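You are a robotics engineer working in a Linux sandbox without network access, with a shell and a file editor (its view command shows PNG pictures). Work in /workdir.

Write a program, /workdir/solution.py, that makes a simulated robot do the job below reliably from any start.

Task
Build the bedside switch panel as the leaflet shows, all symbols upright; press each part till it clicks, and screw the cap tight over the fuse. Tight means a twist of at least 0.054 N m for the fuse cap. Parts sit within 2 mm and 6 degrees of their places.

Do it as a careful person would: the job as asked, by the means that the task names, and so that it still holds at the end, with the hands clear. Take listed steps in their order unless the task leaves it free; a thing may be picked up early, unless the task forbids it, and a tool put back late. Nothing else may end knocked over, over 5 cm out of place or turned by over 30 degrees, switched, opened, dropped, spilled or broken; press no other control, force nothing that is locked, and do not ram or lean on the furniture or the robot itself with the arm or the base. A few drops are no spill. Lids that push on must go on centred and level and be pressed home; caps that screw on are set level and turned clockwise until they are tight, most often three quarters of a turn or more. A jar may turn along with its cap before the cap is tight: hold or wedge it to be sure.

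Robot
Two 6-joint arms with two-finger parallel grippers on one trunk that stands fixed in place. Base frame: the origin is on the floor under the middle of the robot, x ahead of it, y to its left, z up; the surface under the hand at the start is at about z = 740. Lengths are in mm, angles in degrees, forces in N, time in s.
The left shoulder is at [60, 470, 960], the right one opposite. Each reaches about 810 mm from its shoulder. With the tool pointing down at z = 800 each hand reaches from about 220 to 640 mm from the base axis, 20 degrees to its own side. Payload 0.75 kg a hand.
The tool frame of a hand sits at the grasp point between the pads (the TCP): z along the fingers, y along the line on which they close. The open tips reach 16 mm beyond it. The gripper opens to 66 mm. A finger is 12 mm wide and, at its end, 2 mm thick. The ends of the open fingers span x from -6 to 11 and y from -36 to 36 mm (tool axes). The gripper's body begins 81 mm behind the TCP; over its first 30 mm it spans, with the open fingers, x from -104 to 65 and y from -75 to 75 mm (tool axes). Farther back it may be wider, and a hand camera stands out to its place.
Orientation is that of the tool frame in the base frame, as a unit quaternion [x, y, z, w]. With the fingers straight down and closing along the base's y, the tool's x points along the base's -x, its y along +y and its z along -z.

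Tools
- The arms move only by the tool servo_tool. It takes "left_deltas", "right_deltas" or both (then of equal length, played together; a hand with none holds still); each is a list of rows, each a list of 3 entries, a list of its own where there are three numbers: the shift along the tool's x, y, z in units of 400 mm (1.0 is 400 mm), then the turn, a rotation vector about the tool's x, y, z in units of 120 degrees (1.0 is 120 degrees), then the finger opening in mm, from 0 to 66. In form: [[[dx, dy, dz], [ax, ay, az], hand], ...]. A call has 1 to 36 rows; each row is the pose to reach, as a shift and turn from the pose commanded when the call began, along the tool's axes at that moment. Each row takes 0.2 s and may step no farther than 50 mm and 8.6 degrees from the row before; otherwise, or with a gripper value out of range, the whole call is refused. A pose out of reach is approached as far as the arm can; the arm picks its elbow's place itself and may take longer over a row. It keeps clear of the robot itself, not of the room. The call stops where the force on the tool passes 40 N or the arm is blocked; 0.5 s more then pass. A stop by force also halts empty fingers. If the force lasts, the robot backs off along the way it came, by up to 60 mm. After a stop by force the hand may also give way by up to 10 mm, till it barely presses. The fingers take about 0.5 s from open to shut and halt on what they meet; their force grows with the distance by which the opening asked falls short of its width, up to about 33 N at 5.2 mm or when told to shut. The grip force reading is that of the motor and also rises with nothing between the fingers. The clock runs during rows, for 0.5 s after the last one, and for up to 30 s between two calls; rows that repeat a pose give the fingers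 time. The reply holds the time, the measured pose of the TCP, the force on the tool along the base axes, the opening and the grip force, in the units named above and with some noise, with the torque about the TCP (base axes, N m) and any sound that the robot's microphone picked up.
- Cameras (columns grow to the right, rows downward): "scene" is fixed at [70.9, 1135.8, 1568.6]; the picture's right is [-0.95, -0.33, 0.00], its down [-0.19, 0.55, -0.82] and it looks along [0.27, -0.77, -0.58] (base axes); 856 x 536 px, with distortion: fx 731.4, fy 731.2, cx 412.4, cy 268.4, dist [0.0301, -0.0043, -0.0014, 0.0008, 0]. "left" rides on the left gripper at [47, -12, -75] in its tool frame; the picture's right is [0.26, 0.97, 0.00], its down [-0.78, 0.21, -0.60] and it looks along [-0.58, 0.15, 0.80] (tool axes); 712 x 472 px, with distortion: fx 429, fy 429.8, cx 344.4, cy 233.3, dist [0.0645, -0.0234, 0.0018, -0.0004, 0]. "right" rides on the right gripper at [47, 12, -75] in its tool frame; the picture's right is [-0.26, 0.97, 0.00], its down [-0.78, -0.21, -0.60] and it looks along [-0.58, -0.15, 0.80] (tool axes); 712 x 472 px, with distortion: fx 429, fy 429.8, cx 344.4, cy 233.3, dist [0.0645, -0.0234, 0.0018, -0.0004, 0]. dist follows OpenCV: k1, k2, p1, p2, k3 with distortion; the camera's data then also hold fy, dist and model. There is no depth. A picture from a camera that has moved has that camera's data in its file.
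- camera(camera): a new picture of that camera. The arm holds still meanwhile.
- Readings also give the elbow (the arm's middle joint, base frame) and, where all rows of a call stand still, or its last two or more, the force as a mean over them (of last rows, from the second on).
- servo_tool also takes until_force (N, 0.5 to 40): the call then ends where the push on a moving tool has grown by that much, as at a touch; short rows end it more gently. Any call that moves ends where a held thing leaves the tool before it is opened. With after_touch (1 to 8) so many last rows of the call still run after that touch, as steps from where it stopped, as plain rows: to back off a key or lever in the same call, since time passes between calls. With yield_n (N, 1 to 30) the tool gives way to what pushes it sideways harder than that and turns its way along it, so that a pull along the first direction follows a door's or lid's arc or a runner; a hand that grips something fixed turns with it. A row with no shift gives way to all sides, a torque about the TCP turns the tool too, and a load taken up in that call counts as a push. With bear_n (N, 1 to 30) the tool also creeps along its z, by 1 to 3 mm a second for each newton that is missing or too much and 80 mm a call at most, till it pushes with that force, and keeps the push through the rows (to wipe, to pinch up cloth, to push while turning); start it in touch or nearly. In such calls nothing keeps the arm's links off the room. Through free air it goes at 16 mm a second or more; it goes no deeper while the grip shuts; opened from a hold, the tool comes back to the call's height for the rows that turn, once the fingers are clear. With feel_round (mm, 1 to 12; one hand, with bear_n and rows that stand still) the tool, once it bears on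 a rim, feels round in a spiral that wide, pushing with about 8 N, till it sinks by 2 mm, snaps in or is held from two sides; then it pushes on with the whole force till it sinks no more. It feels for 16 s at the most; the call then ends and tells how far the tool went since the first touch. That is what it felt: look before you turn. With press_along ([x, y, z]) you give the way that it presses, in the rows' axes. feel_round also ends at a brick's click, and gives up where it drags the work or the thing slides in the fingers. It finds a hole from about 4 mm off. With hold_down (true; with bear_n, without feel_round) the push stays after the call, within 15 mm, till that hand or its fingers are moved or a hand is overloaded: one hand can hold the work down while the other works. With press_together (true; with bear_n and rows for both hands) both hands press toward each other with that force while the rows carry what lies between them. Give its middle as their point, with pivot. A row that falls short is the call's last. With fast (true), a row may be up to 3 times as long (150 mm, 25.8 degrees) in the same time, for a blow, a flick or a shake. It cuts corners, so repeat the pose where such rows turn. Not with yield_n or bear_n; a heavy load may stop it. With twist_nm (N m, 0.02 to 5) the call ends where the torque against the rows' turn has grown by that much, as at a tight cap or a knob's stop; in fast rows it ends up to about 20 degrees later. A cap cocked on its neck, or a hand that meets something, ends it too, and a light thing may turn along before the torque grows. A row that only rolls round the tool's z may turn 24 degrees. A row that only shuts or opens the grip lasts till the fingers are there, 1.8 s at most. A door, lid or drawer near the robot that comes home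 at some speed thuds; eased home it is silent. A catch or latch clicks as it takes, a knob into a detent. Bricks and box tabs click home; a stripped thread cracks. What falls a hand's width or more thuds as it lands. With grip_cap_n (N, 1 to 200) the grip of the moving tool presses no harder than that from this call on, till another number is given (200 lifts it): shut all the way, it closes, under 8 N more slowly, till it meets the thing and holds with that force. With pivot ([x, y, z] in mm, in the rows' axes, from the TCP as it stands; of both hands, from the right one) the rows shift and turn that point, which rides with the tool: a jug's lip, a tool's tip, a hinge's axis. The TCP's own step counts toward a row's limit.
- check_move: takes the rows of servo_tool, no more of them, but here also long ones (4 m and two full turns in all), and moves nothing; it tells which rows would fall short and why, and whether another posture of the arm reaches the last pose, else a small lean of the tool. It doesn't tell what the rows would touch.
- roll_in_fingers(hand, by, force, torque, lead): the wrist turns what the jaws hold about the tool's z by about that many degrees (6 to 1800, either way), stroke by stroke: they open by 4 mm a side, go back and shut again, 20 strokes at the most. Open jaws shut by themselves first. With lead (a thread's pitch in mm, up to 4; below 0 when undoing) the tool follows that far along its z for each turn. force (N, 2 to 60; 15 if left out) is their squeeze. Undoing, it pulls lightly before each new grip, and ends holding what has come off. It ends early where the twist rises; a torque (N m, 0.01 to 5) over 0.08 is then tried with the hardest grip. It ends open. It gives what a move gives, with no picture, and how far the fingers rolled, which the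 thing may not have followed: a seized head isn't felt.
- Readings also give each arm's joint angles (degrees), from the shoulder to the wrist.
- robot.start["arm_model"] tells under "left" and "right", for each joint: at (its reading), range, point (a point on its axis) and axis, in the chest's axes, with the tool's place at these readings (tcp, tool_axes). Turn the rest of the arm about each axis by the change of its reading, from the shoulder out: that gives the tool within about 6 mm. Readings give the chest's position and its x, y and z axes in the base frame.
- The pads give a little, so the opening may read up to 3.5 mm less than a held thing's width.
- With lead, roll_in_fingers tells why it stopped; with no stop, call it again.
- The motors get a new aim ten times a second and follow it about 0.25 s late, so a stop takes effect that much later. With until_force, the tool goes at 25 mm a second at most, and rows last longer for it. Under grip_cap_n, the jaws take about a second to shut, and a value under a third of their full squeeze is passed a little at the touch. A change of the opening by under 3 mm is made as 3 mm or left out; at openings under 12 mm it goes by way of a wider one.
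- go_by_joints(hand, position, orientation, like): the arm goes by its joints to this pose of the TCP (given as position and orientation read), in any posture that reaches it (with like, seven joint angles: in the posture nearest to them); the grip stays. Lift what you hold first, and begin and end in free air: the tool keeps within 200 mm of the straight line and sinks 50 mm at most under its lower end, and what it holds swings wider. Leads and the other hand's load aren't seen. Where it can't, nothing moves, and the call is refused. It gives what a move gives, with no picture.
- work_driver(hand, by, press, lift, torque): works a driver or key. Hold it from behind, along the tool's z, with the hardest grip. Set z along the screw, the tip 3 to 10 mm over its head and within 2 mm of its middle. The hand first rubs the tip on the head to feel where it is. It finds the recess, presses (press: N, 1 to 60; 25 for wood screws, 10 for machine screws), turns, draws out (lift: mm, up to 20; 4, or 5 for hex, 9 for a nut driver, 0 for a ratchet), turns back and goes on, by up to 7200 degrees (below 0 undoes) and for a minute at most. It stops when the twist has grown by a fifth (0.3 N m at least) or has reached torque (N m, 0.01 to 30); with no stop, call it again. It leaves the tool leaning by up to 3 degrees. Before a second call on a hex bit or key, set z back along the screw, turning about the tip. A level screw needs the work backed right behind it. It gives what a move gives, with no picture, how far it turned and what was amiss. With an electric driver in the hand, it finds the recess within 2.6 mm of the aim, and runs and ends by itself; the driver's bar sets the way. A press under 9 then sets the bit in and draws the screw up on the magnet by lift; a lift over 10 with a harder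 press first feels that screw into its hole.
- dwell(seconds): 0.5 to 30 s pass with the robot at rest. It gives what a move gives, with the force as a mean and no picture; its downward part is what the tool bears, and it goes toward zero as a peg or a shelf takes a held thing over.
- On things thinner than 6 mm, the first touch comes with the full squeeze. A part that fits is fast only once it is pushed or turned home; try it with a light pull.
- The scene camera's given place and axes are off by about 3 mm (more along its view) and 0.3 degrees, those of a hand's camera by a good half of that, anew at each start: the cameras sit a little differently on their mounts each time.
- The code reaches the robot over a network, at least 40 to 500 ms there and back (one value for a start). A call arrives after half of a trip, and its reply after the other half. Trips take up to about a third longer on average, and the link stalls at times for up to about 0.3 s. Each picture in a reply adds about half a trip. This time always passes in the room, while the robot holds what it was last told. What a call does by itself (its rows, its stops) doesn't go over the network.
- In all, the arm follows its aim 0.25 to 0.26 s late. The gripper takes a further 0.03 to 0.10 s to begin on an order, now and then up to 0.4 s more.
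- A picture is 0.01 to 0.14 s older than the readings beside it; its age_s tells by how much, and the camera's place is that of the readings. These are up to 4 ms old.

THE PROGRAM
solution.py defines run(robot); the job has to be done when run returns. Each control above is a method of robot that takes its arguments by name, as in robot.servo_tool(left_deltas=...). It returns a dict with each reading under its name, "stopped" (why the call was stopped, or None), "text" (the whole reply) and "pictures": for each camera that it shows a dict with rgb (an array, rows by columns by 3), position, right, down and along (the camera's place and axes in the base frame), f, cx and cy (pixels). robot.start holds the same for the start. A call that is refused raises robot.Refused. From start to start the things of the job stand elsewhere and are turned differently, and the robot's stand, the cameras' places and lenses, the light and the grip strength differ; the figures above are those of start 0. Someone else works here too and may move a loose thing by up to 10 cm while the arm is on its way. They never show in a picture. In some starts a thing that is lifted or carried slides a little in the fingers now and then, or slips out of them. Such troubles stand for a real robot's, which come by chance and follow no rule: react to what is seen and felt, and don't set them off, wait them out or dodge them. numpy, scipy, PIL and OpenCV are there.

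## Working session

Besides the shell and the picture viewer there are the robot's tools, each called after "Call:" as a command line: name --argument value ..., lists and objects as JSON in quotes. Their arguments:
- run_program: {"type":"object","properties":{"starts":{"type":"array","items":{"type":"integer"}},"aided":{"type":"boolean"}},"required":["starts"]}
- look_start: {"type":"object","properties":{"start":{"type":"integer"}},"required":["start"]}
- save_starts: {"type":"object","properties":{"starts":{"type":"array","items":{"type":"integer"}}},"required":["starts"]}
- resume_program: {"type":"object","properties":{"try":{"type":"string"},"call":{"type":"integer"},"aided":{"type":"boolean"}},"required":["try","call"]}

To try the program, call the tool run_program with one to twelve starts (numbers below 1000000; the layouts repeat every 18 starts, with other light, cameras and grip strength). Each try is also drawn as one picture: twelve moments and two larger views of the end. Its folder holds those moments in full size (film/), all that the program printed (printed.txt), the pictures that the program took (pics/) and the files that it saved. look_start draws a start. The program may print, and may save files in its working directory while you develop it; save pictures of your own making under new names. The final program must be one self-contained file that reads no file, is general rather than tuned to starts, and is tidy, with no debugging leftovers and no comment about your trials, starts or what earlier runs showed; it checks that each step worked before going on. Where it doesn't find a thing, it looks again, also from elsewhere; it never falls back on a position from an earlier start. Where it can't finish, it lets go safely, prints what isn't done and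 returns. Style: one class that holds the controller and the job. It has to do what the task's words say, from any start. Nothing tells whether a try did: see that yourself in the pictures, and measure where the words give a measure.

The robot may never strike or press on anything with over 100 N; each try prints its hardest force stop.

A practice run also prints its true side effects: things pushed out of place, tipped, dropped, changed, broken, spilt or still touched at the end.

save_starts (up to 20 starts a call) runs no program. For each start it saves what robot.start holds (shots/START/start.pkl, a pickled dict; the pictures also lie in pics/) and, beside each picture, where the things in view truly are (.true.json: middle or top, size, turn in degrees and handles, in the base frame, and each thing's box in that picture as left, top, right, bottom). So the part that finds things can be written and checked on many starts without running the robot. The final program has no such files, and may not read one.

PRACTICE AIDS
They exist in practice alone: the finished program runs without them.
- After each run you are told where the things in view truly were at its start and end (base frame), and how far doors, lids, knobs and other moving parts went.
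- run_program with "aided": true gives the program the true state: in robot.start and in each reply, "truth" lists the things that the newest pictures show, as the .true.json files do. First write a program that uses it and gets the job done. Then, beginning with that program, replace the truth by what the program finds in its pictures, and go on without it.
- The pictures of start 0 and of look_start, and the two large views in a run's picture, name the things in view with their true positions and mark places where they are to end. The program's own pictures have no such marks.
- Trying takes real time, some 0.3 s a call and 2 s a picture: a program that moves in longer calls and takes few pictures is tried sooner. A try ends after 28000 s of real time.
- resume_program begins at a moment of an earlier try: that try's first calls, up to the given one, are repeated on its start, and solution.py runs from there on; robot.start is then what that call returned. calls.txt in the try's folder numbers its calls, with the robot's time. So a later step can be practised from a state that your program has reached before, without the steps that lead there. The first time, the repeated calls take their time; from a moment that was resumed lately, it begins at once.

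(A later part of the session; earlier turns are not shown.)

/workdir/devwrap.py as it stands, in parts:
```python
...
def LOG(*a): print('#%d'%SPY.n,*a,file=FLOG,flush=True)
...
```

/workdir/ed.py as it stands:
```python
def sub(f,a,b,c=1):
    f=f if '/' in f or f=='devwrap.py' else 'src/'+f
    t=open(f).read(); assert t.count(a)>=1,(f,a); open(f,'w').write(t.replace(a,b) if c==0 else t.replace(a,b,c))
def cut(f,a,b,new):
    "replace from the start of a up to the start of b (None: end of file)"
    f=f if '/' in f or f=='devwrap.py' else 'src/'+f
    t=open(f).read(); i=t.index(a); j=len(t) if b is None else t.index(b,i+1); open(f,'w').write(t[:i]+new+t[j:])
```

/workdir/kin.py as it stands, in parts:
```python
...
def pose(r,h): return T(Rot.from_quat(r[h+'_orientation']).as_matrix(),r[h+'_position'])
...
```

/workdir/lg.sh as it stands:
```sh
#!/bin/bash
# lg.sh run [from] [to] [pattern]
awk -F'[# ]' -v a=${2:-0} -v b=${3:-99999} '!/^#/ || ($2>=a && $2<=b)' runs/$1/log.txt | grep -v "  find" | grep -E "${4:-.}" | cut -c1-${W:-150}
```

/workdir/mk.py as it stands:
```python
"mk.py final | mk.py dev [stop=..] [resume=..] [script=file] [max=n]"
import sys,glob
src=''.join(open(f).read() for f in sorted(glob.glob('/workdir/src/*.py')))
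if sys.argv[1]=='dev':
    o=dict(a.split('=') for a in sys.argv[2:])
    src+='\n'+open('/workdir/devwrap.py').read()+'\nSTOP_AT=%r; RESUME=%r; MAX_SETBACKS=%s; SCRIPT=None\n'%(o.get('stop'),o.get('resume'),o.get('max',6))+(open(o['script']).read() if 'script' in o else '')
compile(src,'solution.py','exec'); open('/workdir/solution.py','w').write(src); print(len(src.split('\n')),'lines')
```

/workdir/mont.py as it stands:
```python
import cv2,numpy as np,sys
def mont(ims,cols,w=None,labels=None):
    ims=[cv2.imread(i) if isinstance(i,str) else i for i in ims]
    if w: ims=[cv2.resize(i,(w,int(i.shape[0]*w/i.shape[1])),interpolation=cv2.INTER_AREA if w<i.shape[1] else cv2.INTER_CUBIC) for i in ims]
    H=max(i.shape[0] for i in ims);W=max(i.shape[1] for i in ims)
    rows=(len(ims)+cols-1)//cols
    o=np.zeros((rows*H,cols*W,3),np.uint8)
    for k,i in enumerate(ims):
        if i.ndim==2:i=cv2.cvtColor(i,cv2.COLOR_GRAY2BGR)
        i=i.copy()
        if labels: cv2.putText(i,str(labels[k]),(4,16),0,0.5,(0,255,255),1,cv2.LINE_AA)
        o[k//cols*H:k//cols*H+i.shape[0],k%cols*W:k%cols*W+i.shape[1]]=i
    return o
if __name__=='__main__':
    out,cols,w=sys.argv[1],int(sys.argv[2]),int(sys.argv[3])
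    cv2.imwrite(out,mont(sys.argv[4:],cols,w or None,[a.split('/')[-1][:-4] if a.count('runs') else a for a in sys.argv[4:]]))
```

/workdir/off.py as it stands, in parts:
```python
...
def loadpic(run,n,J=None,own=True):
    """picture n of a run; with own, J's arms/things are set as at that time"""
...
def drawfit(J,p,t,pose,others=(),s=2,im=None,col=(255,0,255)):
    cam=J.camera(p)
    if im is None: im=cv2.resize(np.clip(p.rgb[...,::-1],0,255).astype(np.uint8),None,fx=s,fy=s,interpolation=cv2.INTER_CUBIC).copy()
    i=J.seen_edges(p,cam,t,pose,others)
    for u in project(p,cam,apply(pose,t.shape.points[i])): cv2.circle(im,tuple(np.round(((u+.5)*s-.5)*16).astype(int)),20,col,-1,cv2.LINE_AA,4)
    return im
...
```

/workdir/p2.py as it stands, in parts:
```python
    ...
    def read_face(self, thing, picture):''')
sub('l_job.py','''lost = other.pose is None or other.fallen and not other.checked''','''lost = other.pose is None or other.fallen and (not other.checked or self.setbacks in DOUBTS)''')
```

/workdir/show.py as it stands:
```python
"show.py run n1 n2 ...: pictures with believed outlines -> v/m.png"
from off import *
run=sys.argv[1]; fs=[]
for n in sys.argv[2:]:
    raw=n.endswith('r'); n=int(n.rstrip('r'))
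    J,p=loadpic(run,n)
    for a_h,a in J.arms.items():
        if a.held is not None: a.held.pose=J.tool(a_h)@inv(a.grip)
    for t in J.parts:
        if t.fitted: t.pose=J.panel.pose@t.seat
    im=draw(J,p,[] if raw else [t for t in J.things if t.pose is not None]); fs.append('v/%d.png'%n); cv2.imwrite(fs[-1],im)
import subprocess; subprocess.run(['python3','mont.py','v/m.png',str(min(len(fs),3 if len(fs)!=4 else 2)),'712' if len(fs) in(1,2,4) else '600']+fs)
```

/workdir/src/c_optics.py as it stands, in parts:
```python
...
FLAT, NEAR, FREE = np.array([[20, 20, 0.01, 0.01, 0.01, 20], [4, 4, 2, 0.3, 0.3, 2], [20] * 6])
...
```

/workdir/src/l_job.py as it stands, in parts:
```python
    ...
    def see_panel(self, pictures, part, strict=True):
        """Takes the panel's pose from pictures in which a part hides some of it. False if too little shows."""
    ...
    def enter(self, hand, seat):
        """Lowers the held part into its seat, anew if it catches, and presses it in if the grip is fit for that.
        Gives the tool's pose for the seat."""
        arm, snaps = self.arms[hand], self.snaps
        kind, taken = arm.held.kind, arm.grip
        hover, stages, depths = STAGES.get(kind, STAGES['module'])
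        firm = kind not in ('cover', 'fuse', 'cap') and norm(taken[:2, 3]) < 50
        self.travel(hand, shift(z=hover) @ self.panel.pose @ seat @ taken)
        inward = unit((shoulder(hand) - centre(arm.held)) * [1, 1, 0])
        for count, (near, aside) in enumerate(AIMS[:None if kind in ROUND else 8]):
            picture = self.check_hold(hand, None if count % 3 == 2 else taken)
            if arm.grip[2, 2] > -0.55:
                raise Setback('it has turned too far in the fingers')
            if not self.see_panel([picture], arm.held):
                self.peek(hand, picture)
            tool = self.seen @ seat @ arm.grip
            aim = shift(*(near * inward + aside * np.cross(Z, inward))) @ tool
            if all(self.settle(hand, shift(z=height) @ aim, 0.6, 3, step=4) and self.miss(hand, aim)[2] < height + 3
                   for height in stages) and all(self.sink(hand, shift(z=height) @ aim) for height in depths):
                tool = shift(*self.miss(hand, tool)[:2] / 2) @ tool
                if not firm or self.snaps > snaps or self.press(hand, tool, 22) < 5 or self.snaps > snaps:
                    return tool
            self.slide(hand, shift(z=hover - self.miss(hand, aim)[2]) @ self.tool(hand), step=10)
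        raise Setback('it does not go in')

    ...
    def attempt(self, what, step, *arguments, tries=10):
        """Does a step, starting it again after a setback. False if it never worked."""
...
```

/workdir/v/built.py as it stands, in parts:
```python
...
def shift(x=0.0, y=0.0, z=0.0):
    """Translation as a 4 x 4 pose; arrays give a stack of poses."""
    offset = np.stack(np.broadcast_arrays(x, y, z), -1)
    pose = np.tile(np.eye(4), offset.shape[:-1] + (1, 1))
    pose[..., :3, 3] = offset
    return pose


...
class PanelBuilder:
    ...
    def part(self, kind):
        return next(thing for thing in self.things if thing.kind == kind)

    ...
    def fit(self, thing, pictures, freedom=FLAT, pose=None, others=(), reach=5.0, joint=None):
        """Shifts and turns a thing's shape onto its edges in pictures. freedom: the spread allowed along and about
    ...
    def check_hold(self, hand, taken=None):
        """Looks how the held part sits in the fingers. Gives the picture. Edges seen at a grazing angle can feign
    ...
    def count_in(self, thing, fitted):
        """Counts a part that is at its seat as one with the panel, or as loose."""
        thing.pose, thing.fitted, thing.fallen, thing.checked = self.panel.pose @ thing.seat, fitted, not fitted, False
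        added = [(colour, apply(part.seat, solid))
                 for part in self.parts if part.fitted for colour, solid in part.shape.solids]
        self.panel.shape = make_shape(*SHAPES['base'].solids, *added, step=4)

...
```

```bash
cd /workdir && cat > an66.py <<'E'
from off import *
ims=[]
for run,n in (('091_start78',373),('091_start80',658),('091_start79',234),('091_start79',236)):
    J,p=loadpic(run,n)
    held=[a.held for a in J.arms.values() if a.held][0]
    for t in J.parts:
        if t.fitted: J.count_in(t,True)
    f=J.fit(J.panel,[p],NEAR,others=[held],reach=7); print(f.share,f.count)
    ims.append(drawfit(J,p,J.panel,f.pose,[held],s=1))
cv2.imwrite('v/m.png',mont(ims,2))
E
python3 an66.py; W=190 ./lg.sh 091_start79 180 280 '.' | grep -v slide
```

```text
0.4655312 153
0.46379402 109
0.3477265 52
0.2599274 98
#180 calibrate 3 share 1.00 ['[389.4 -45.3 0.0] y-85.7 t0.0']
#180 ==== frame real 554 sim 372
#180   plan frame left lean 12 q [27.0 57.0 56.0 6.0 60.0 157.0] -> [535.0 175.0 0.0] y-100.0 t0.0 0.7s
#182   observe frame True 0.86/382 [578.0 185.1 0.0] y130.7 t0.0  moved 0.5 0.0 | true frame d=[12.0 1.1 0.5] y130 t0 z740.0
#189   hold frame w 28.3 0.77/188 [-0.2 0.5 0.2 0.1 -0.3 -0.0] | true frame d=[12.4 0.6 0.1] y-100 t0 z761.0
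#194 ==== take frame real 587 sim 403
#194   plan frame left lean 12 q [26.0 53.0 64.0 14.0 64.0 -78.0] -> None 0.0s
#196   observe frame False 0.35/408 [535.6 174.2 0.0] y-100.0 t0.0  moved 0.0 0.0 | true frame d=[12.6 -0.8 -5.5] y-100 t3 z740.0
#206   observe frame True 0.48/1000 [538.0 174.1 0.0] y-98.3 t0.0  moved 1.9 1.5 | true frame d=[15.0 -0.9 -5.5] y-100 t3 z740.0
#206   plan frame left lean 24 q [22.0 53.0 68.0 29.0 60.0 -89.0] -> None 0.0s
#208   observe frame False 0.35/397 [538.0 174.1 0.0] y-98.3 t0.0  moved 0.0 0.0 | true frame d=[15.0 -0.9 -5.5] y-100 t3 z740.0
#216 ==== insert frame real 655 sim 458
#217    STOPPED stopped in row 9 (left hand): the held thing left the tool; the commanded pose is now the measured one
#217 !! SETBACK <run_path>.Setback: it slipped out of the fingers
#223   aloft frame True 0.30/63 off [-137.3 135.4 -14.6 -11.7 -12.6 -2.8] | true frame d=[11.3 1.0 0.6] y-87 t17 z735.0
#223 ==== take frame real 673 sim 471
#223   plan frame left lean 39 q [25.0 54.0 65.0 45.0 65.0 -81.0] -> None 0.0s
#225   observe frame True 0.86/383 [514.6 100.4 32.4] y-87.3 t17.2  moved 1.4 0.0 | true frame d=[11.6 -0.4 0.6] y-87 t17 z735.0
#232 ==== insert frame real 686 sim 487
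#234   hold frame w 28.3 0.45/180 [0.0 -0.0 -0.0 -0.0 -0.0 0.0] | true frame d=[9.1 -3.6 0.1] y-86 t0 z809.0
#234   aim 0.35/52 panel moved [-0.4 3.3 -1.3 -0.0 0.0 -0.0]
#236   aim 0.26/98 panel moved [0.7 -0.4 -0.9 0.0 0.1 1.2]
#236 !! SETBACK <run_path>.Setback: the panel is not as it was
#243   observe base True 0.88/1184 [422.3 -31.2 0.0] y-85.7 t0.0  moved 35.8 0.0 | true base d=[12.8 0.7 0.0] y-86 t0 z740.0
#246   hold frame w 28.3 0.76/206 [-1.6 0.1 -3.0 0.3 -3.8 -0.3] | true frame d=[12.5 1.1 0.1] y-20 t4 z748.0
#250 berth [395.0 -60.0 0.0] y-85.7 t0.0
#268 calibrate 5 share 1.00 ['[422.1 -31.1 0.0] y-85.7 t0.0']
#268 ==== take frame real 793 sim 565
#268   plan frame left lean 24 q [30.0 50.0 74.0 -7.0 37.0 18.0] -> None 0.0s
#270   observe frame True 0.83/369 [594.8 175.2 0.0] y-19.7 t0.0  moved 0.4 0.3 | true frame d=[12.8 1.2 0.5] y-20 t0 z740.0
#277 ==== insert frame real 806 sim 581
#279   hold frame w 28.3 0.84/194 [-0.2 0.3 0.4 -0.2 0.1 -0.0] | true frame d=[11.8 0.2 0.2] y-87 t0 z808.0
#279   aim 0.73/46 panel moved [0.4 -0.4 0.1 0.0 -0.0 -0.0]
```

View /workdir/v/m.png

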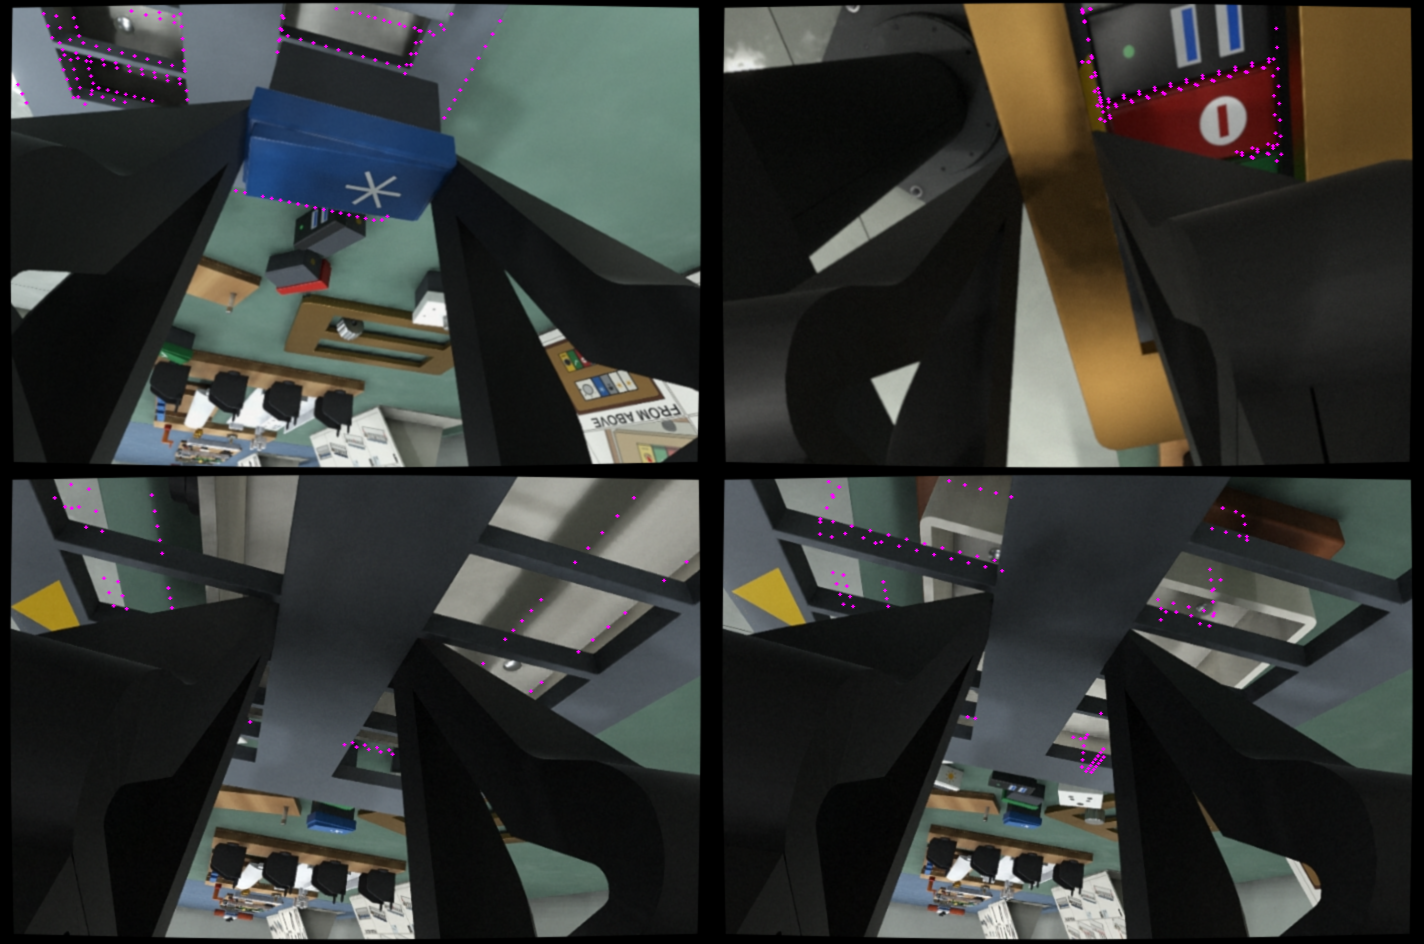

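```bash
cd /workdir && python3 show.py 091_start79 189 196 198 200 202 208 && W=190 ./lg.sh 091_start79 75 180 'plan|take|observe|drag' | tail -32
```

```text
#75   observe cap True 0.52/158 [562.4 -216.7 8.8] y152.0 t90.0  moved 0.6 2.1 | true cap d=[12.8 0.9 0.8] y-115 t88 z735.0
#75   drag right [-17.3 -72.0 51.4] -> [395.4 -42.6 0.0] y-86.0 t0.0
#75   plan charger right lean 45 q [22.0 39.0 109.0 81.0 42.0 -131.0] -> [430.0 -245.0 0.0] y-80.0 t0.0 1.3s
#77   observe charger True 0.65/100 [451.3 -145.8 9.5] y82.9 t86.0 known moved 2.7 0.2 | true charger d=[12.4 2.9 -0.5] y83 t86 z739.0
#90   drag right [-17.3 -72.0 51.4] -> [395.4 -42.6 0.0] y-86.0 t0.0
#90 ==== take housekeeping real 378 sim 204
#90   plan housekeeping right lean 0 q [45.0 49.0 71.0 -1.0 63.0 -76.0] -> [463.0 -303.0 9.5] y80.0 t86.0 0.9s
#92   observe housekeeping True 0.62/153 [423.4 -82.4 9.5] y121.4 t86.0 known moved 1.2 0.1 | true housekeeping d=[11.4 0.8 -0.3] y121 t86 z739.0
#101   drag right [-17.3 -72.0 51.4] -> [395.4 -42.6 0.0] y-86.0 t0.0
#101 ==== take socket real 401 sim 226
#101   plan socket right lean 10 q [56.0 40.0 86.0 7.0 49.0 -36.0] -> [505.0 -245.0 0.0] y-160.0 t0.0 1.2s
#103   observe socket True 0.89/121 [334.7 -35.5 0.0] y-92.0 t0.0 known moved 0.5 0.0 | true socket d=[11.7 0.5 0.4] y-92 t0 z740.0
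#115   drag right [-17.3 -72.0 51.4] -> [395.4 -42.6 0.0] y-86.0 t0.0
#115 ==== take cooling real 424 sim 248
#115   plan cooling right lean 40 q [75.0 54.0 72.0 -51.0 57.0 106.0] -> [475.0 -380.0 0.0] y-100.0 t0.0 1.0s
#117   observe cooling True 0.72/157 [362.9 31.2 9.5] y0.0 t86.0 known moved 1.2 0.1 | true cooling d=[13.6 0.2 -0.3] y0 t86 z739.0
#127   drag right [-17.3 -72.0 51.4] -> [395.4 -42.6 0.0] y-86.0 t0.0
#127 ==== take privacy real 450 sim 272
#127   plan privacy left lean 24 q [51.0 53.0 67.0 15.0 42.0 -30.0] -> [368.3 246.1 9.5] y40.0 t86.0 0.7s
#130   observe privacy True 0.73/134 [414.4 -8.2 9.5] y106.5 t86.0  moved 1.1 0.0 | true privacy d=[12.3 -0.8 -0.3] y106 t86 z739.0
#141   drag right [-17.3 -72.0 51.4] -> [395.4 -42.6 0.0] y-86.0 t0.0
#146 ==== take base real 487 sim 311
#146   drag right [-17.3 -72.0 51.4] -> [395.4 -42.6 0.0] y-86.0 t0.0
#148   observe base True 0.82/151 [612.2 -73.3 0.0] y-87.9 t0.0  moved 2.7 0.0 | true base d=[11.7 3.7 0.0] y-88 t0 z740.0
#163   observe base True 0.85/409 [389.2 -45.3 0.0] y-85.7 t0.0  moved 6.8 0.2 | true base d=[11.7 -0.3 0.0] y-86 t0 z740.0
#180   plan frame left lean 12 q [27.0 57.0 56.0 6.0 60.0 157.0] -> [535.0 175.0 0.0] y-100.0 t0.0 0.7s
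```

View /workdir/v/m.png

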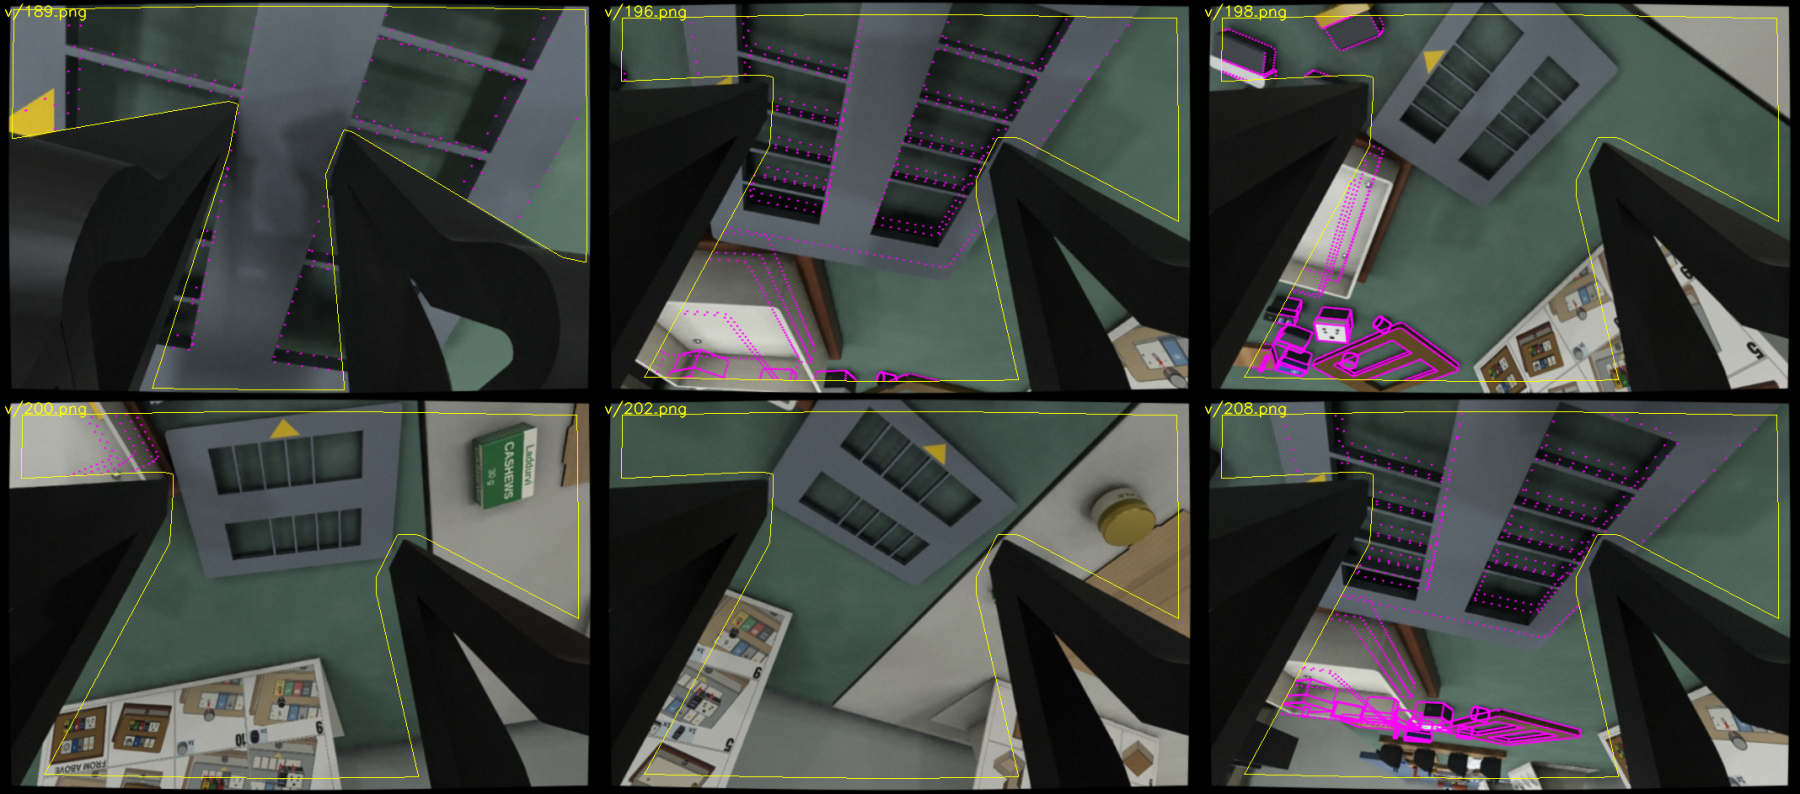

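```bash
cd /workdir && python3 - <<'E'
from ed import *
sub('l_job.py',"if not self.see_panel([picture], arm.held):\n                self.peek","if not self.see_panel([picture], arm.held, strict=False):\n                self.peek")
E
cat s1.py | head; cat > s1.py <<'E'
def SCRIPT(J):
    ch=J.part('charger')
    ch.pose,ch.fallen,ch.checked,ch.known=J.panel.pose@ch.seat@shift(z=2),True,True,False
    LOG('#### ghost',J.attempt('charger',J.install,ch))
    pr=J.part('privacy'); J.nset=0
    pr.pose,pr.fallen,pr.checked,pr.known=J.panel.pose@pr.seat@shift(z=60),True,False,False
    LOG('#### over',J.attempt('privacy',J.install,pr))
    J.run()
E
python3 mk.py dev resume=091_start76/ck_436.pkl script=s1.py max=12
```

```text
REAL=Dev.insert
def dropping(s,t,h):
    xy,z=s.drop; a=s.arms[h]; seat=s.choose_seat(h).copy(); seat[:3,3]=[*xy,z]
    s.travel(h,s.panel.pose@seat@a.grip); t.pose=s.tool(h)@inv(a.grip); a.held=None; t.fallen,t.checked=True,False
    s.fingers(h,66); s.fingers(h,66); s.snap(h); LOG('#### DROPPED',t.kind,s.drop,[x for x in SPY.truth if NAME.get(x['name'])==t.kind])
def drops(J,kind,L):
    t=[p for p in J.parts if p.kind==kind and not p.fitted][0]; Dev.insert=dropping
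    for J.drop in L:
        J.nset=0
        if not J.attempt(kind,J.install,t,tries=6): LOG('#### FAILED'); raise Stop()
2334 lines
```

Call:
resume_program --try "091_start76" --call 436 --aided true

```text
start 76: the program ran to its end; ended at 1677 s after 678 calls; force stops 0; side effects: none; picture: runs/092_start76/film.png
truly, at the start (base frame, mm): switch panel base middle [552.0, -8.0, 766.0], turned -83.0 degrees; fuse middle [360.0, -325.0, 756.0], turned -91.0 degrees; grid frame middle [516.0, 228.0, 745.0], turned 92.0 degrees; light switch middle [453.0, 381.0, 751.0], turned -86.0 degrees; light switch middle [375.0, -160.0, 751.0], turned 180.0 degrees; lamp switch middle [397.0, 65.0, 751.0], turned 23.0 degrees; cooling switch middle [385.0, 354.0, 751.0], turned 74.0 degrees; fan regulator middle [286.0, -204.0, 761.0], turned -154.0 degrees; socket module middle [355.0, 229.0, 755.0], turned -84.0 degrees; charger module middle [392.0, -15.0, 751.0], turned 68.0 degrees; privacy switch middle [295.0, 68.0, 751.0], turned 107.0 degrees; housekeeping switch middle [367.0, -85.0, 751.0], turned 25.0 degrees; fuse holder middle [292.0, 346.0, 751.0], turned -155.0 degrees; fuse cap middle [325.0, -377.0, 748.0], turned 178.0 degrees; cover plate middle [536.0, -247.0, 745.0], turned 92.0 degrees; regulator knob middle [384.0, -229.0, 747.0], turned -178.0 degrees
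truly, at the end (base frame, mm): switch panel base middle [347.0, 5.0, 766.0], turned -80.0 degrees; fuse middle [322.0, -56.0, 811.0], turned -103.0 degrees; grid frame middle [347.0, 5.0, 793.0], turned -80.0 degrees; light switch middle [376.0, 44.0, 795.0], turned -81.0 degrees; light switch middle [372.0, 66.0, 795.0], turned -81.0 degrees; lamp switch middle [380.0, 22.0, 795.0], turned -80.0 degrees; cooling switch middle [383.0, 0.0, 795.0], turned -81.0 degrees; fan regulator middle [389.0, -33.0, 798.0], turned -80.0 degrees; socket module middle [305.0, 44.0, 793.0], turned -80.0 degrees; charger module middle [311.0, 10.0, 793.0], turned -80.0 degrees; privacy switch middle [314.0, -12.0, 795.0], turned -81.0 degrees; housekeeping switch middle [318.0, -34.0, 795.0], turned -81.0 degrees; fuse holder middle [322.0, -56.0, 795.0], turned -80.0 degrees; fuse cap middle [322.0, -56.0, 818.0], turned 5.0 degrees; cover plate middle [347.0, 5.0, 799.0], turned 99.0 degrees; regulator knob middle [389.0, -33.0, 816.0], turned -78.0 degrees
charger it does not go in
The panel is built.
```

```bash
cd /workdir && W=190 ./lg.sh 092_start76 436 760 '.' | grep -v -E "slide|wiggle" | head -90
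```

```text
#436   plan charger left lean 10 q [60.0 37.0 82.0 6.0 51.0 -22.0] -> None 0.1s
#439   observe charger False 0.52/53 [306.5 10.5 38.6] y-79.7 t0.0  moved 0.0 0.0 | true socket d=[1.5 -30.5 1.0] y-80 t0 z777.0
#451   aloft charger False 0.35/405 off  
#506   observe charger True 0.65/184 [599.8 -408.3 0.0] y140.9 t0.0 known moved 0.8 179.9 | true charger d=[-2.2 4.7 -0.6] y140 t0 z740.0
#506   plan charger right lean 10 q [10.0 45.0 76.0 -11.0 51.0 -123.0] -> None 0.0s
#508   observe charger True 0.56/98 [599.5 -408.6 -0.0] y139.4 t0.0 known moved 0.5 1.5 | true charger d=[-2.5 4.4 -0.6] y140 t0 z740.0
#511 ==== insert charger real 137 sim 834
#513   hold charger w 43.7 0.80/84 [-0.9 0.1 -5.9 0.6 9.1 0.5] | true charger d=[-2.7 -2.0 -1.6] y-79 t6 z816.0
#513   aim 0.70/335 panel moved [-1.2 0.0 -0.7 0.0 -0.0 -0.1]
#521   hold charger w 43.7 0.69/83 [-0.2 0.1 0.4 -0.8 0.1 -0.3] | true charger d=[-3.0 -1.7 -2.9] y-81 t15 z816.0
#521   aim 0.71/385 panel moved [0.2 -0.1 0.6 0.0 -0.1 0.1]
#529   hold charger w 43.7 0.85/83 [5.0 -1.9 -10.8 -0.4 -0.1 -0.1] | true charger d=[-1.7 -2.7 -14.1] y-80 t14 z817.0
#529   aim 0.72/398 panel moved [0.0 0.5 0.7 0.1 -0.0 -0.0]
#540   hold charger w 43.7 0.84/83 [-0.2 -0.1 0.4 -0.5 -0.0 0.0] | true charger d=[-2.0 -2.1 -14.1] y-80 t14 z832.0
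#540   aim 0.71/420 panel moved [0.2 -0.2 1.1 0.0 -0.0 0.0]
#552   hold charger w 43.7 0.84/83 [0.5 -0.1 -1.0 0.1 0.1 0.1] | true charger d=[-1.2 -3.1 -15.8] y-80 t15 z832.0
#552   aim 0.70/422 panel moved [-0.3 -0.1 0.7 0.0 -0.0 -0.0]
#564   hold charger w 43.7 0.81/65 [-0.4 -0.1 -0.0 -0.0 0.0 -0.0] | true charger d=[-1.5 -2.6 -15.5] y-80 t16 z834.0
#564   aim 0.74/461 panel moved [-0.3 0.3 0.9 0.1 -0.0 0.0]
#574   hold charger w 43.7 0.83/83 [0.5 -0.2 0.2 0.1 0.0 0.1] | true charger d=[-1.0 -2.3 -16.1] y-80 t16 z833.0
#574   aim 0.69/426 panel moved [0.1 -0.1 0.9 0.0 -0.0 0.0]
#586   hold charger w 43.7 0.83/83 [0.2 -0.1 -0.2 -0.2 -0.1 -0.1] | true charger d=[-1.3 -3.0 -15.7] y-80 t15 z834.0
#586   aim 0.70/426 panel moved [0.1 0.2 1.1 0.0 -0.0 -0.0]
#600 !! SETBACK <run_path>.Setback: it does not go in
#602   hold charger w 43.7 0.83/65 [-3.1 -0.2 4.3 0.3 3.9 0.2] | true charger d=[3.2 0.7 -12.2] y-41 t9 z778.0
#607 ==== take charger real 354 sim 975
#607   plan charger right lean 0 q [50.0 27.0 110.0 -2.0 41.0 92.0] -> None 0.0s
#609   observe charger False 0.39/80 [324.1 -169.9 0.0] y-40.0 t0.0 known moved 0.0 0.0 | true charger d=[18.1 -18.9 4.4] y-62 t86 z739.0
#619   observe charger True 0.71/251 [309.8 -160.9 9.5] y-62.5 t86.0  moved 0.5 0.0 | true charger d=[-3.3 3.8 -0.5] y-62 t86 z739.0
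#619   plan charger right lean 0 q [55.0 31.0 108.0 -2.0 39.0 120.0] -> [312.7 -169.9 9.5] y80.0 t86.0 2.0s
#621   observe charger True 0.81/104 [309.8 -161.2 9.5] y-62.4 t86.0  moved 0.3 0.1 | true charger d=[-3.3 3.4 -0.5] y-62 t86 z739.0
#627   hold charger w 43.7 0.71/80 [0.9 0.3 1.0 0.3 -0.6 -0.3] | true charger d=[-3.0 4.7 0.5] y73 t86 z761.0
#631 ==== take charger real 399 sim 1015
#631   plan charger right lean 40 q [33.0 25.0 140.0 114.0 29.0 23.0] -> [280.0 -170.0 0.0] y-20.0 t0.0 1.4s
#633   observe charger True 0.72/104 [313.2 -170.1 9.5] y80.0 t86.0  moved 0.5 0.0 | true charger d=[-2.5 3.8 -0.5] y80 t86 z739.0
#642   hold charger w 43.7 0.77/80 [0.2 1.0 0.7 0.5 -0.4 1.1] | true charger d=[-1.5 3.5 -1.2] y-20 t1 z763.0
#647 ==== take charger real 431 sim 1044
#647   plan charger right lean 10 q [49.0 26.0 113.0 11.0 43.0 -118.0] -> None 0.0s
#649   observe charger True 0.67/102 [280.9 -169.4 0.0] y-20.1 t0.0 known moved 0.7 0.1 | true charger d=[-2.1 3.6 -0.6] y-21 t0 z740.0
#652 ==== insert charger real 436 sim 1049
#654   hold charger w 43.7 0.85/83 [0.9 0.6 0.1 0.0 -0.0 0.1] | true charger d=[-4.0 3.2 -0.3] y-80 t0 z820.0
#654   aim 0.72/360 panel moved [-0.8 0.5 0.9 0.1 0.0 -0.1]
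#680     heard: snap
#682    press_on [-11.2 -35.0 67.4] gap -1.1 8 0
#682 #### ghost True
#682 ==== privacy real 483 sim 1082
#694   aloft privacy False 0.32/132 off  
#750   observe privacy True 0.66/303 [414.9 -272.5 -0.0] y-79.5 t0.0 known moved 0.7 0.4 | true privacy d=[-2.1 3.5 -0.7] y-80 t0 z740.0
#750 ==== take privacy real 592 sim 1179
#750   plan privacy right lean 10 q [25.0 27.0 111.0 13.0 38.0 96.0] -> None 0.0s
#752   observe privacy True 0.80/168 [415.2 -272.5 0.0] y-79.2 t0.0 known moved 0.3 0.3 | true privacy d=[-1.8 3.5 -0.6] y-80 t0 z740.0
#755 ==== insert privacy real 599 sim 1189
#757   hold privacy w 43.7 0.82/133 [-0.6 -0.5 -0.4 0.0 -0.2 0.3] | true privacy d=[-4.6 4.0 0.3] y-80 t0 z819.0
#757   aim 0.65/317 panel moved [0.7 -0.8 -0.6 -0.1 -0.1 0.1]
```

```bash
cd /workdir && cat > an67.py <<'E'
from off import *
ims=[]
for n in (513,521,529,540):
    J,p=loadpic('092_start76',n)
    h=[h for h,a in J.arms.items() if a.held][0]; a=J.arms[h]; t=a.held
    im=drawfit(J,p,t,t.pose,s=1,col=(0,255,255))
    J.check_hold.__func__ 
    J.snap=lambda hand:p
    J.check_hold(h,None)
    ims.append(drawfit(J,p,t,t.pose,s=1,im=im))
cv2.imwrite('v/m.png',mont(ims,2))
E
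python3 an67.py; W=190 ./lg.sh 092_start76 508 545 '.' | cut -c1-140; grep -n "HELD\b.*=\|SNUG.*=\|PINCHED.*=" src/c_optics.py
```

```text
#508   observe charger True 0.56/98 [599.5 -408.6 -0.0] y139.4 t0.0 known moved 0.5 1.5 | true charger d=[-2.5 4.4 -0.6] y140 t0 z740.0
#511 ==== insert charger real 137 sim 834
#513   hold charger w 43.7 0.80/84 [-0.9 0.1 -5.9 0.6 9.1 0.5] | true charger d=[-2.7 -2.0 -1.6] y-79 t6 z816.0
#513   aim 0.70/335 panel moved [-1.2 0.0 -0.7 0.0 -0.0 -0.1]
#514     slide push 0.0 miss [3.1 -0.7 -1.3] F [5.4 9.6 -2.2] w 43.7
#515     slide push 0.0 miss [0.4 0.0 -1.6] F [5.9 10.2 -3.3] w 43.7
#516     slide push 0.0 miss [-0.4 -1.9 -1.7] F [3.5 4.7 -2.5] w 43.7
#517     slide push 0.0 miss [1.2 0.4 4.2] F [0.2 -1.5 8.7] w 43.7
#518     slide push 0.0 miss [1.4 0.6 4.2] F [-0.1 -2.1 12.8] w 43.7
#519     slide push 0.0 miss [1.4 0.6 4.2] F [0.5 -1.9 11.2] w 43.7
#521   hold charger w 43.7 0.69/83 [-0.2 0.1 0.4 -0.8 0.1 -0.3] | true charger d=[-3.0 -1.7 -2.9] y-81 t15 z816.0
#521   aim 0.71/385 panel moved [0.2 -0.1 0.6 0.0 -0.1 0.1]
#522     slide push 0.0 miss [-0.1 0.5 -0.7] F [5.7 9.8 -2.5] w 43.7
#523     slide push 0.0 miss [-1.0 -0.5 -1.5] F [6.5 9.9 -3.6] w 43.7
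#524     slide push 0.0 miss [0.3 -1.1 -1.6] F [-0.6 -2.9 -2.5] w 43.7
#525     slide push 0.0 miss [0.8 0.3 3.2] F [-1.3 -3.1 6.8] w 43.7
#526     slide push 0.0 miss [0.8 0.3 3.2] F [-3.4 -7.9 9.0] w 43.7
#527     slide push 0.0 miss [0.9 0.4 3.2] F [-2.7 -6.1 7.3] w 43.7
#529   hold charger w 43.7 0.85/83 [5.0 -1.9 -10.8 -0.4 -0.1 -0.1] | true charger d=[-1.7 -2.7 -14.1] y-80 t14 z817.0
#529   aim 0.72/398 panel moved [0.0 0.5 0.7 0.1 -0.0 -0.0]
#530     slide push 0.0 miss [-0.9 0.2 -2.7] F [4.2 7.1 -3.5] w 43.7
#531     slide push 0.0 miss [-1.2 -0.4 -2.7] F [4.1 6.1 -4.6] w 43.7
#532     slide push 0.0 miss [-1.0 0.4 -1.6] F [4.2 6.7 -2.9] w 43.7
#533     slide push 0.0 miss [0.1 1.1 1.1] F [0.7 1.3 2.5] w 43.7
#534     slide push 0.0 miss [-0.3 0.1 0.3] F [-4.4 -5.7 1.1] w 43.7
#535     slide push 0.0 miss [0.3 0.8 1.4] F [1.1 1.1 2.0] w 43.7
#536     slide push 0.0 miss [0.6 0.9 5.4] F [0.4 -1.4 11.7] w 43.7
#537     wiggle 4 miss [1.1 0.9 4.9] F [-1.8 -5.7 17.4]
#538     wiggle 6 miss [1.2 1.3 5.0] F [-2.5 -6.9 15.4]
#540   hold charger w 43.7 0.84/83 [-0.2 -0.1 0.4 -0.5 -0.0 0.0] | true charger d=[-2.0 -2.1 -14.1] y-80 t14 z832.0
#540   aim 0.71/420 panel moved [0.2 -0.2 1.1 0.0 -0.0 0.0]
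#541     slide push 0.0 miss [-2.0 0.1 -0.3] F [-3.8 -6.7 1.0] w 43.7
#542     slide push 0.0 miss [0.9 1.1 0.8] F [1.8 2.5 -1.4] w 43.7
#543     slide push 0.0 miss [0.2 0.0 0.3] F [0.8 1.3 -0.9] w 43.7
#544     slide push 0.0 miss [0.9 0.8 2.6] F [0.8 0.8 2.8] w 43.7
#545     slide push 0.0 miss [-0.5 1.0 1.4] F [-0.3 0.7 2.3] w 43.7
16:HELD, SNUG, PINCHED = np.array([[2, 2, 2, 5, 5, 5], [2, 2, 2, 0.3, 0.3, 3], [0.7, 1, 0.3, 0.5, 5, 0.5]])
```

View /workdir/v/m.png

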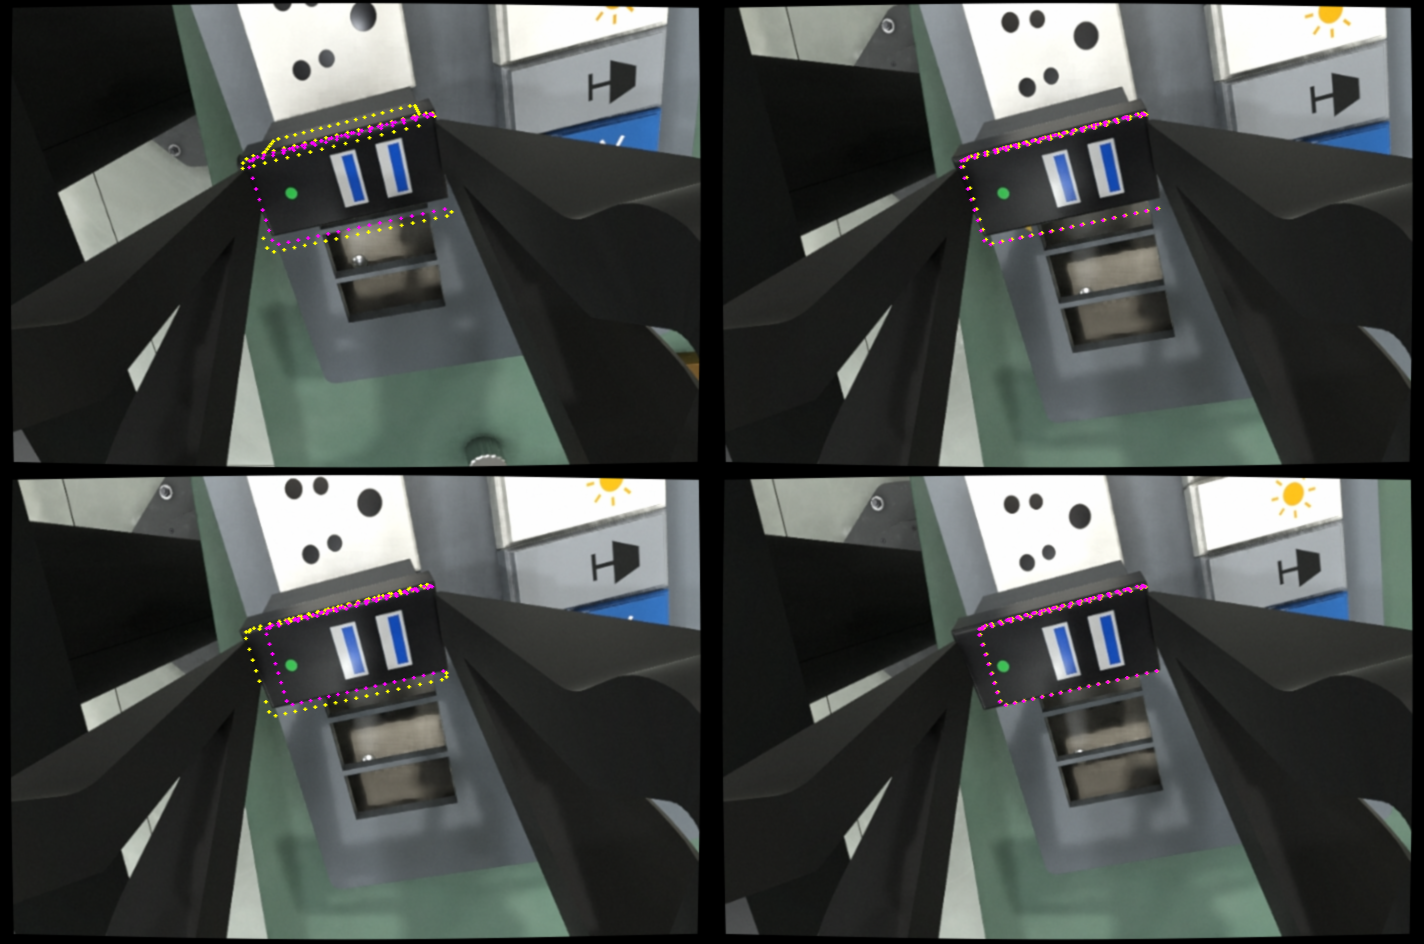

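```bash
cd /workdir && cat > an68.py <<'E'
import re,glob
for f in sorted(glob.glob('runs/0[6-9]*/log.txt')):
    ins=False;k=0
    for l in open(f):
        if '====' in l: ins='insert' in l; k=0
        if 'SETBACK' in l: ins=False
        m=re.match(r'#(\d+)\s+hold (\w+) w (\S+) (\S+) \[(.*?)\] \| true (\w+) d=\[(.*?)\] y(\S+) t(\d+)',l)
        if m and ins and m[2] not in('frame','cover','fuse','cap','knob'):
            v=list(map(float,m[5].split())); d=list(map(float,m[7].split())); k+=1
            if (int(m[9])>=4 or abs(v[4])>4 or abs(v[2])>3 or abs(d[2])>3) and k<=3: print(f[5:-8],m[1],m[2],'k',k,m[4],v,d,'t',m[9])
E
python3 an68.py
```

```text
062_start13 459 charger k 1 0.39/88 [2.3, 0.7, -6.9, 0.2, -7.7, 0.3] [-2.2, -0.7, -0.2] t 6
062_start16 274 light k 1 0.65/137 [0.0, -0.8, -3.3, -1.2, -2.2, -0.7] [0.1, -3.6, 0.5] t 2
062_start16 365 regulator k 1 0.62/104 [-1.7, -1.0, -0.9, -2.5, 4.6, -0.6] [-0.7, -6.0, 2.1] t 4
062_start16 530 housekeeping k 1 0.36/136 [2.5, 0.4, -5.8, 0.5, -8.4, 0.1] [-0.8, -3.5, -0.1] t 8
066_start15 310 light k 1 0.68/127 [-0.6, 0.6, -2.0, -0.7, -3.6, -0.2] [1.9, -3.0, 0.1] t 4
066_start15 392 lamp k 1 0.60/142 [-1.8, 1.3, -0.1, 1.4, 5.3, 1.0] [2.3, -1.2, -0.5] t 0
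066_start15 462 regulator k 1 0.72/105 [-0.9, -1.1, -1.0, -0.6, 5.7, -0.2] [2.9, -3.7, -1.4] t 0
066_start15 624 holder k 1 0.77/108 [1.2, -1.0, 0.5, -0.4, -3.6, -0.3] [2.3, -2.1, 1.7] t 4
066_start7 431 light k 1 0.64/132 [-1.9, 0.4, -0.1, 0.5, 4.4, 0.2] [13.8, 0.8, 0.1] t 0
067_start7 552 lamp k 1 0.23/126 [1.2, -0.3, -1.9, 0.2, -4.3, -0.1] [12.9, 1.1, -0.5] t 2
067_start9 398 socket k 1 0.85/81 [-0.8, -0.6, -0.5, -0.3, 4.4, -0.0] [0.5, 3.1, -0.7] t 0
068_start10 594 housekeeping k 1 0.86/122 [-0.8, -0.4, 1.4, -1.7, 4.2, -1.2] [0.4, 1.9, 1.2] t 1
068_start14 270 lamp k 1 0.66/133 [-2.0, -1.4, 0.3, -2.1, 5.1, -1.1] [-1.3, 1.5, 1.0] t 0
068_start33 505 charger k 1 0.95/66 [1.1, -0.1, -1.9, -0.7, 0.8, -0.8] [0.9, -3.4, -3.3] t 0
069_start14 313 lamp k 1 0.63/133 [-2.6, -0.8, 0.8, -0.2, 4.9, -0.3] [-1.1, 1.1, 1.1] t 0
069_start14 445 regulator k 1 0.65/102 [-1.5, -0.8, -0.9, -1.7, 4.7, -0.4] [-0.9, 0.9, 1.2] t 5
069_start19 399 cooling k 1 0.68/139 [0.8, 1.3, -2.1, 1.2, -4.9, 0.2] [-3.6, 0.1, 0.1] t 4
069_start19 579 housekeeping k 1 0.25/143 [3.8, -0.8, -1.1, 1.5, -10.8, 0.6] [-3.5, 1.0, -0.2] t 4
069_start22 488 charger k 2 0.82/60 [-0.1, 0.1, 1.1, 0.4, 0.3, 0.3] [-5.8, 2.5, -2.0] t 7
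070_start18 407 socket k 1 0.89/77 [-1.6, 0.3, -1.9, -0.1, 5.7, 0.1] [-3.3, -0.9, -1.8] t 0
070_start32 283 light k 1 0.71/102 [-1.7, -0.4, -1.0, -0.0, -0.9, -0.4] [-2.0, 2.2, 0.6] t 4
070_start32 329 light k 1 0.67/104 [-1.1, -0.2, -1.5, 3.5, 0.1, 0.7] [-1.0, 1.8, 0.7] t 4
071_start29 216 light k 1 0.83/118 [-1.8, -0.4, 1.5, -0.7, 4.6, -0.6] [-9.4, 3.9, 1.1] t 0
071_start29 305 lamp k 1 0.74/140 [-0.0, -0.0, -1.5, -0.6, -1.6, -0.1] [-9.0, 3.8, -0.3] t 4
071_start29 377 regulator k 1 0.64/108 [-0.8, -0.6, -0.5, 0.4, 5.9, 0.0] [-8.2, 3.1, -1.2] t 1
071_start29 400 socket k 1 0.98/79 [1.9, -0.4, -1.5, -0.1, -4.3, -0.2] [-8.8, 4.4, 0.1] t 4
071_start32 536 socket k 1 0.86/79 [-1.2, -0.1, -0.9, -0.0, 5.0, 0.1] [-1.6, 1.9, -1.3] t 0
071_start32 541 socket k 2 0.88/79 [0.3, 0.1, -0.6, 0.1, 0.1, -0.1] [-1.2, 1.6, -1.5] t 5
071_start34 434 socket k 1 0.86/85 [-1.4, 0.5, -0.9, 0.2, 4.7, 0.0] [0.0, -3.5, -0.9] t 0
072_start29 219 light k 1 0.86/102 [-2.2, -0.9, 1.6, -1.3, 4.8, -1.0] [-9.2, 3.8, 1.5] t 0
072_start29 360 regulator k 1 0.67/108 [-0.6, -0.9, -0.0, 0.0, 5.0, 0.2] [-9.0, 2.8, -1.1] t 0
072_start29 413 socket k 1 0.85/78 [-1.0, -0.4, -1.2, -0.4, 5.3, 0.2] [-9.1, 4.0, -1.6] t 0
072_start37 469 socket k 1 0.89/79 [-1.6, 0.6, -1.5, -0.0, 6.1, 0.2] [-3.6, 0.9, -1.6] t 0
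073_start29 527 socket k 1 0.85/79 [-0.8, 0.3, -1.0, -0.4, 4.7, -0.1] [-9.4, 3.6, -1.3] t 0
073_start41 504 charger k 1 0.80/86 [2.9, 0.2, -2.8, 0.0, -4.3, 0.4] [-3.4, 3.2, -0.6] t 3
074_start43 452 socket k 1 0.86/78 [-2.2, 0.6, -2.0, -0.0, 5.3, 0.3] [12.3, 2.0, -1.0] t 0
074_start44 450 lamp k 1 0.62/143 [-2.8, 0.5, 0.2, 1.7, 5.5, 1.3] [2.9, 5.1, 0.4] t 0
074_start45 264 light k 1 0.66/144 [-1.0, 0.3, 0.3, 0.8, 4.8, 0.1] [1.5, 5.4, -0.6] t 1
074_start45 444 socket k 1 0.89/78 [-0.8, -0.8, -0.8, 0.0, 5.6, 0.4] [1.6, 1.8, -0.7] t 0
076_start47 474 charger k 1 0.97/66 [0.3, 0.3, -2.8, 0.0, 0.2, 0.1] [-10.1, 3.8, -1.3] t 5
078_start49 598 housekeeping k 1 0.67/149 [0.4, 1.6, -3.1, -0.1, -0.2, 0.6] [-1.6, -0.1, 0.4] t 5
078_start49 647 holder k 1 0.88/114 [2.4, 0.2, -3.0, 0.1, -8.1, -0.2] [-2.5, -0.6, 1.8] t 8
084_start55 441 regulator k 1 0.64/136 [0.7, -0.1, -1.8, 0.1, 0.0, 0.2] [-4.7, -1.2, 1.6] t 4
084_start56 596 socket k 2 0.92/97 [6.9, 0.2, 0.0, -0.8, -26.0, 0.0] [4.0, 0.9, 0.9] t 24
084_start56 776 holder k 2 0.73/110 [-0.8, -0.1, -3.8, -0.0, -0.0, 0.0] [4.1, 1.4, 0.9] t 1
091_start80 477 socket k 1 0.77/107 [0.4, 0.3, -2.2, -0.1, -0.3, 0.2] [2.2, 2.8, 0.4] t 4
092_start76 513 charger k 1 0.80/84 [-0.9, 0.1, -5.9, 0.6, 9.1, 0.5] [-2.7, -2.0, -1.6] t 6
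092_start76 521 charger k 2 0.69/83 [-0.2, 0.1, 0.4, -0.8, 0.1, -0.3] [-3.0, -1.7, -2.9] t 15
092_start76 529 charger k 3 0.85/83 [5.0, -1.9, -10.8, -0.4, -0.1, -0.1] [-1.7, -2.7, -14.1] t 14
```

```bash
cd /workdir && cp -r src src_bak_092 && python3 mk.py final && awk 'length>120' solution.py | wc -l && python3 -c "import solution" && python3 -m pyflakes solution.py 2>&1 | head
```

```text
2187 lines
0
python3.13: No module named pyflakes
```

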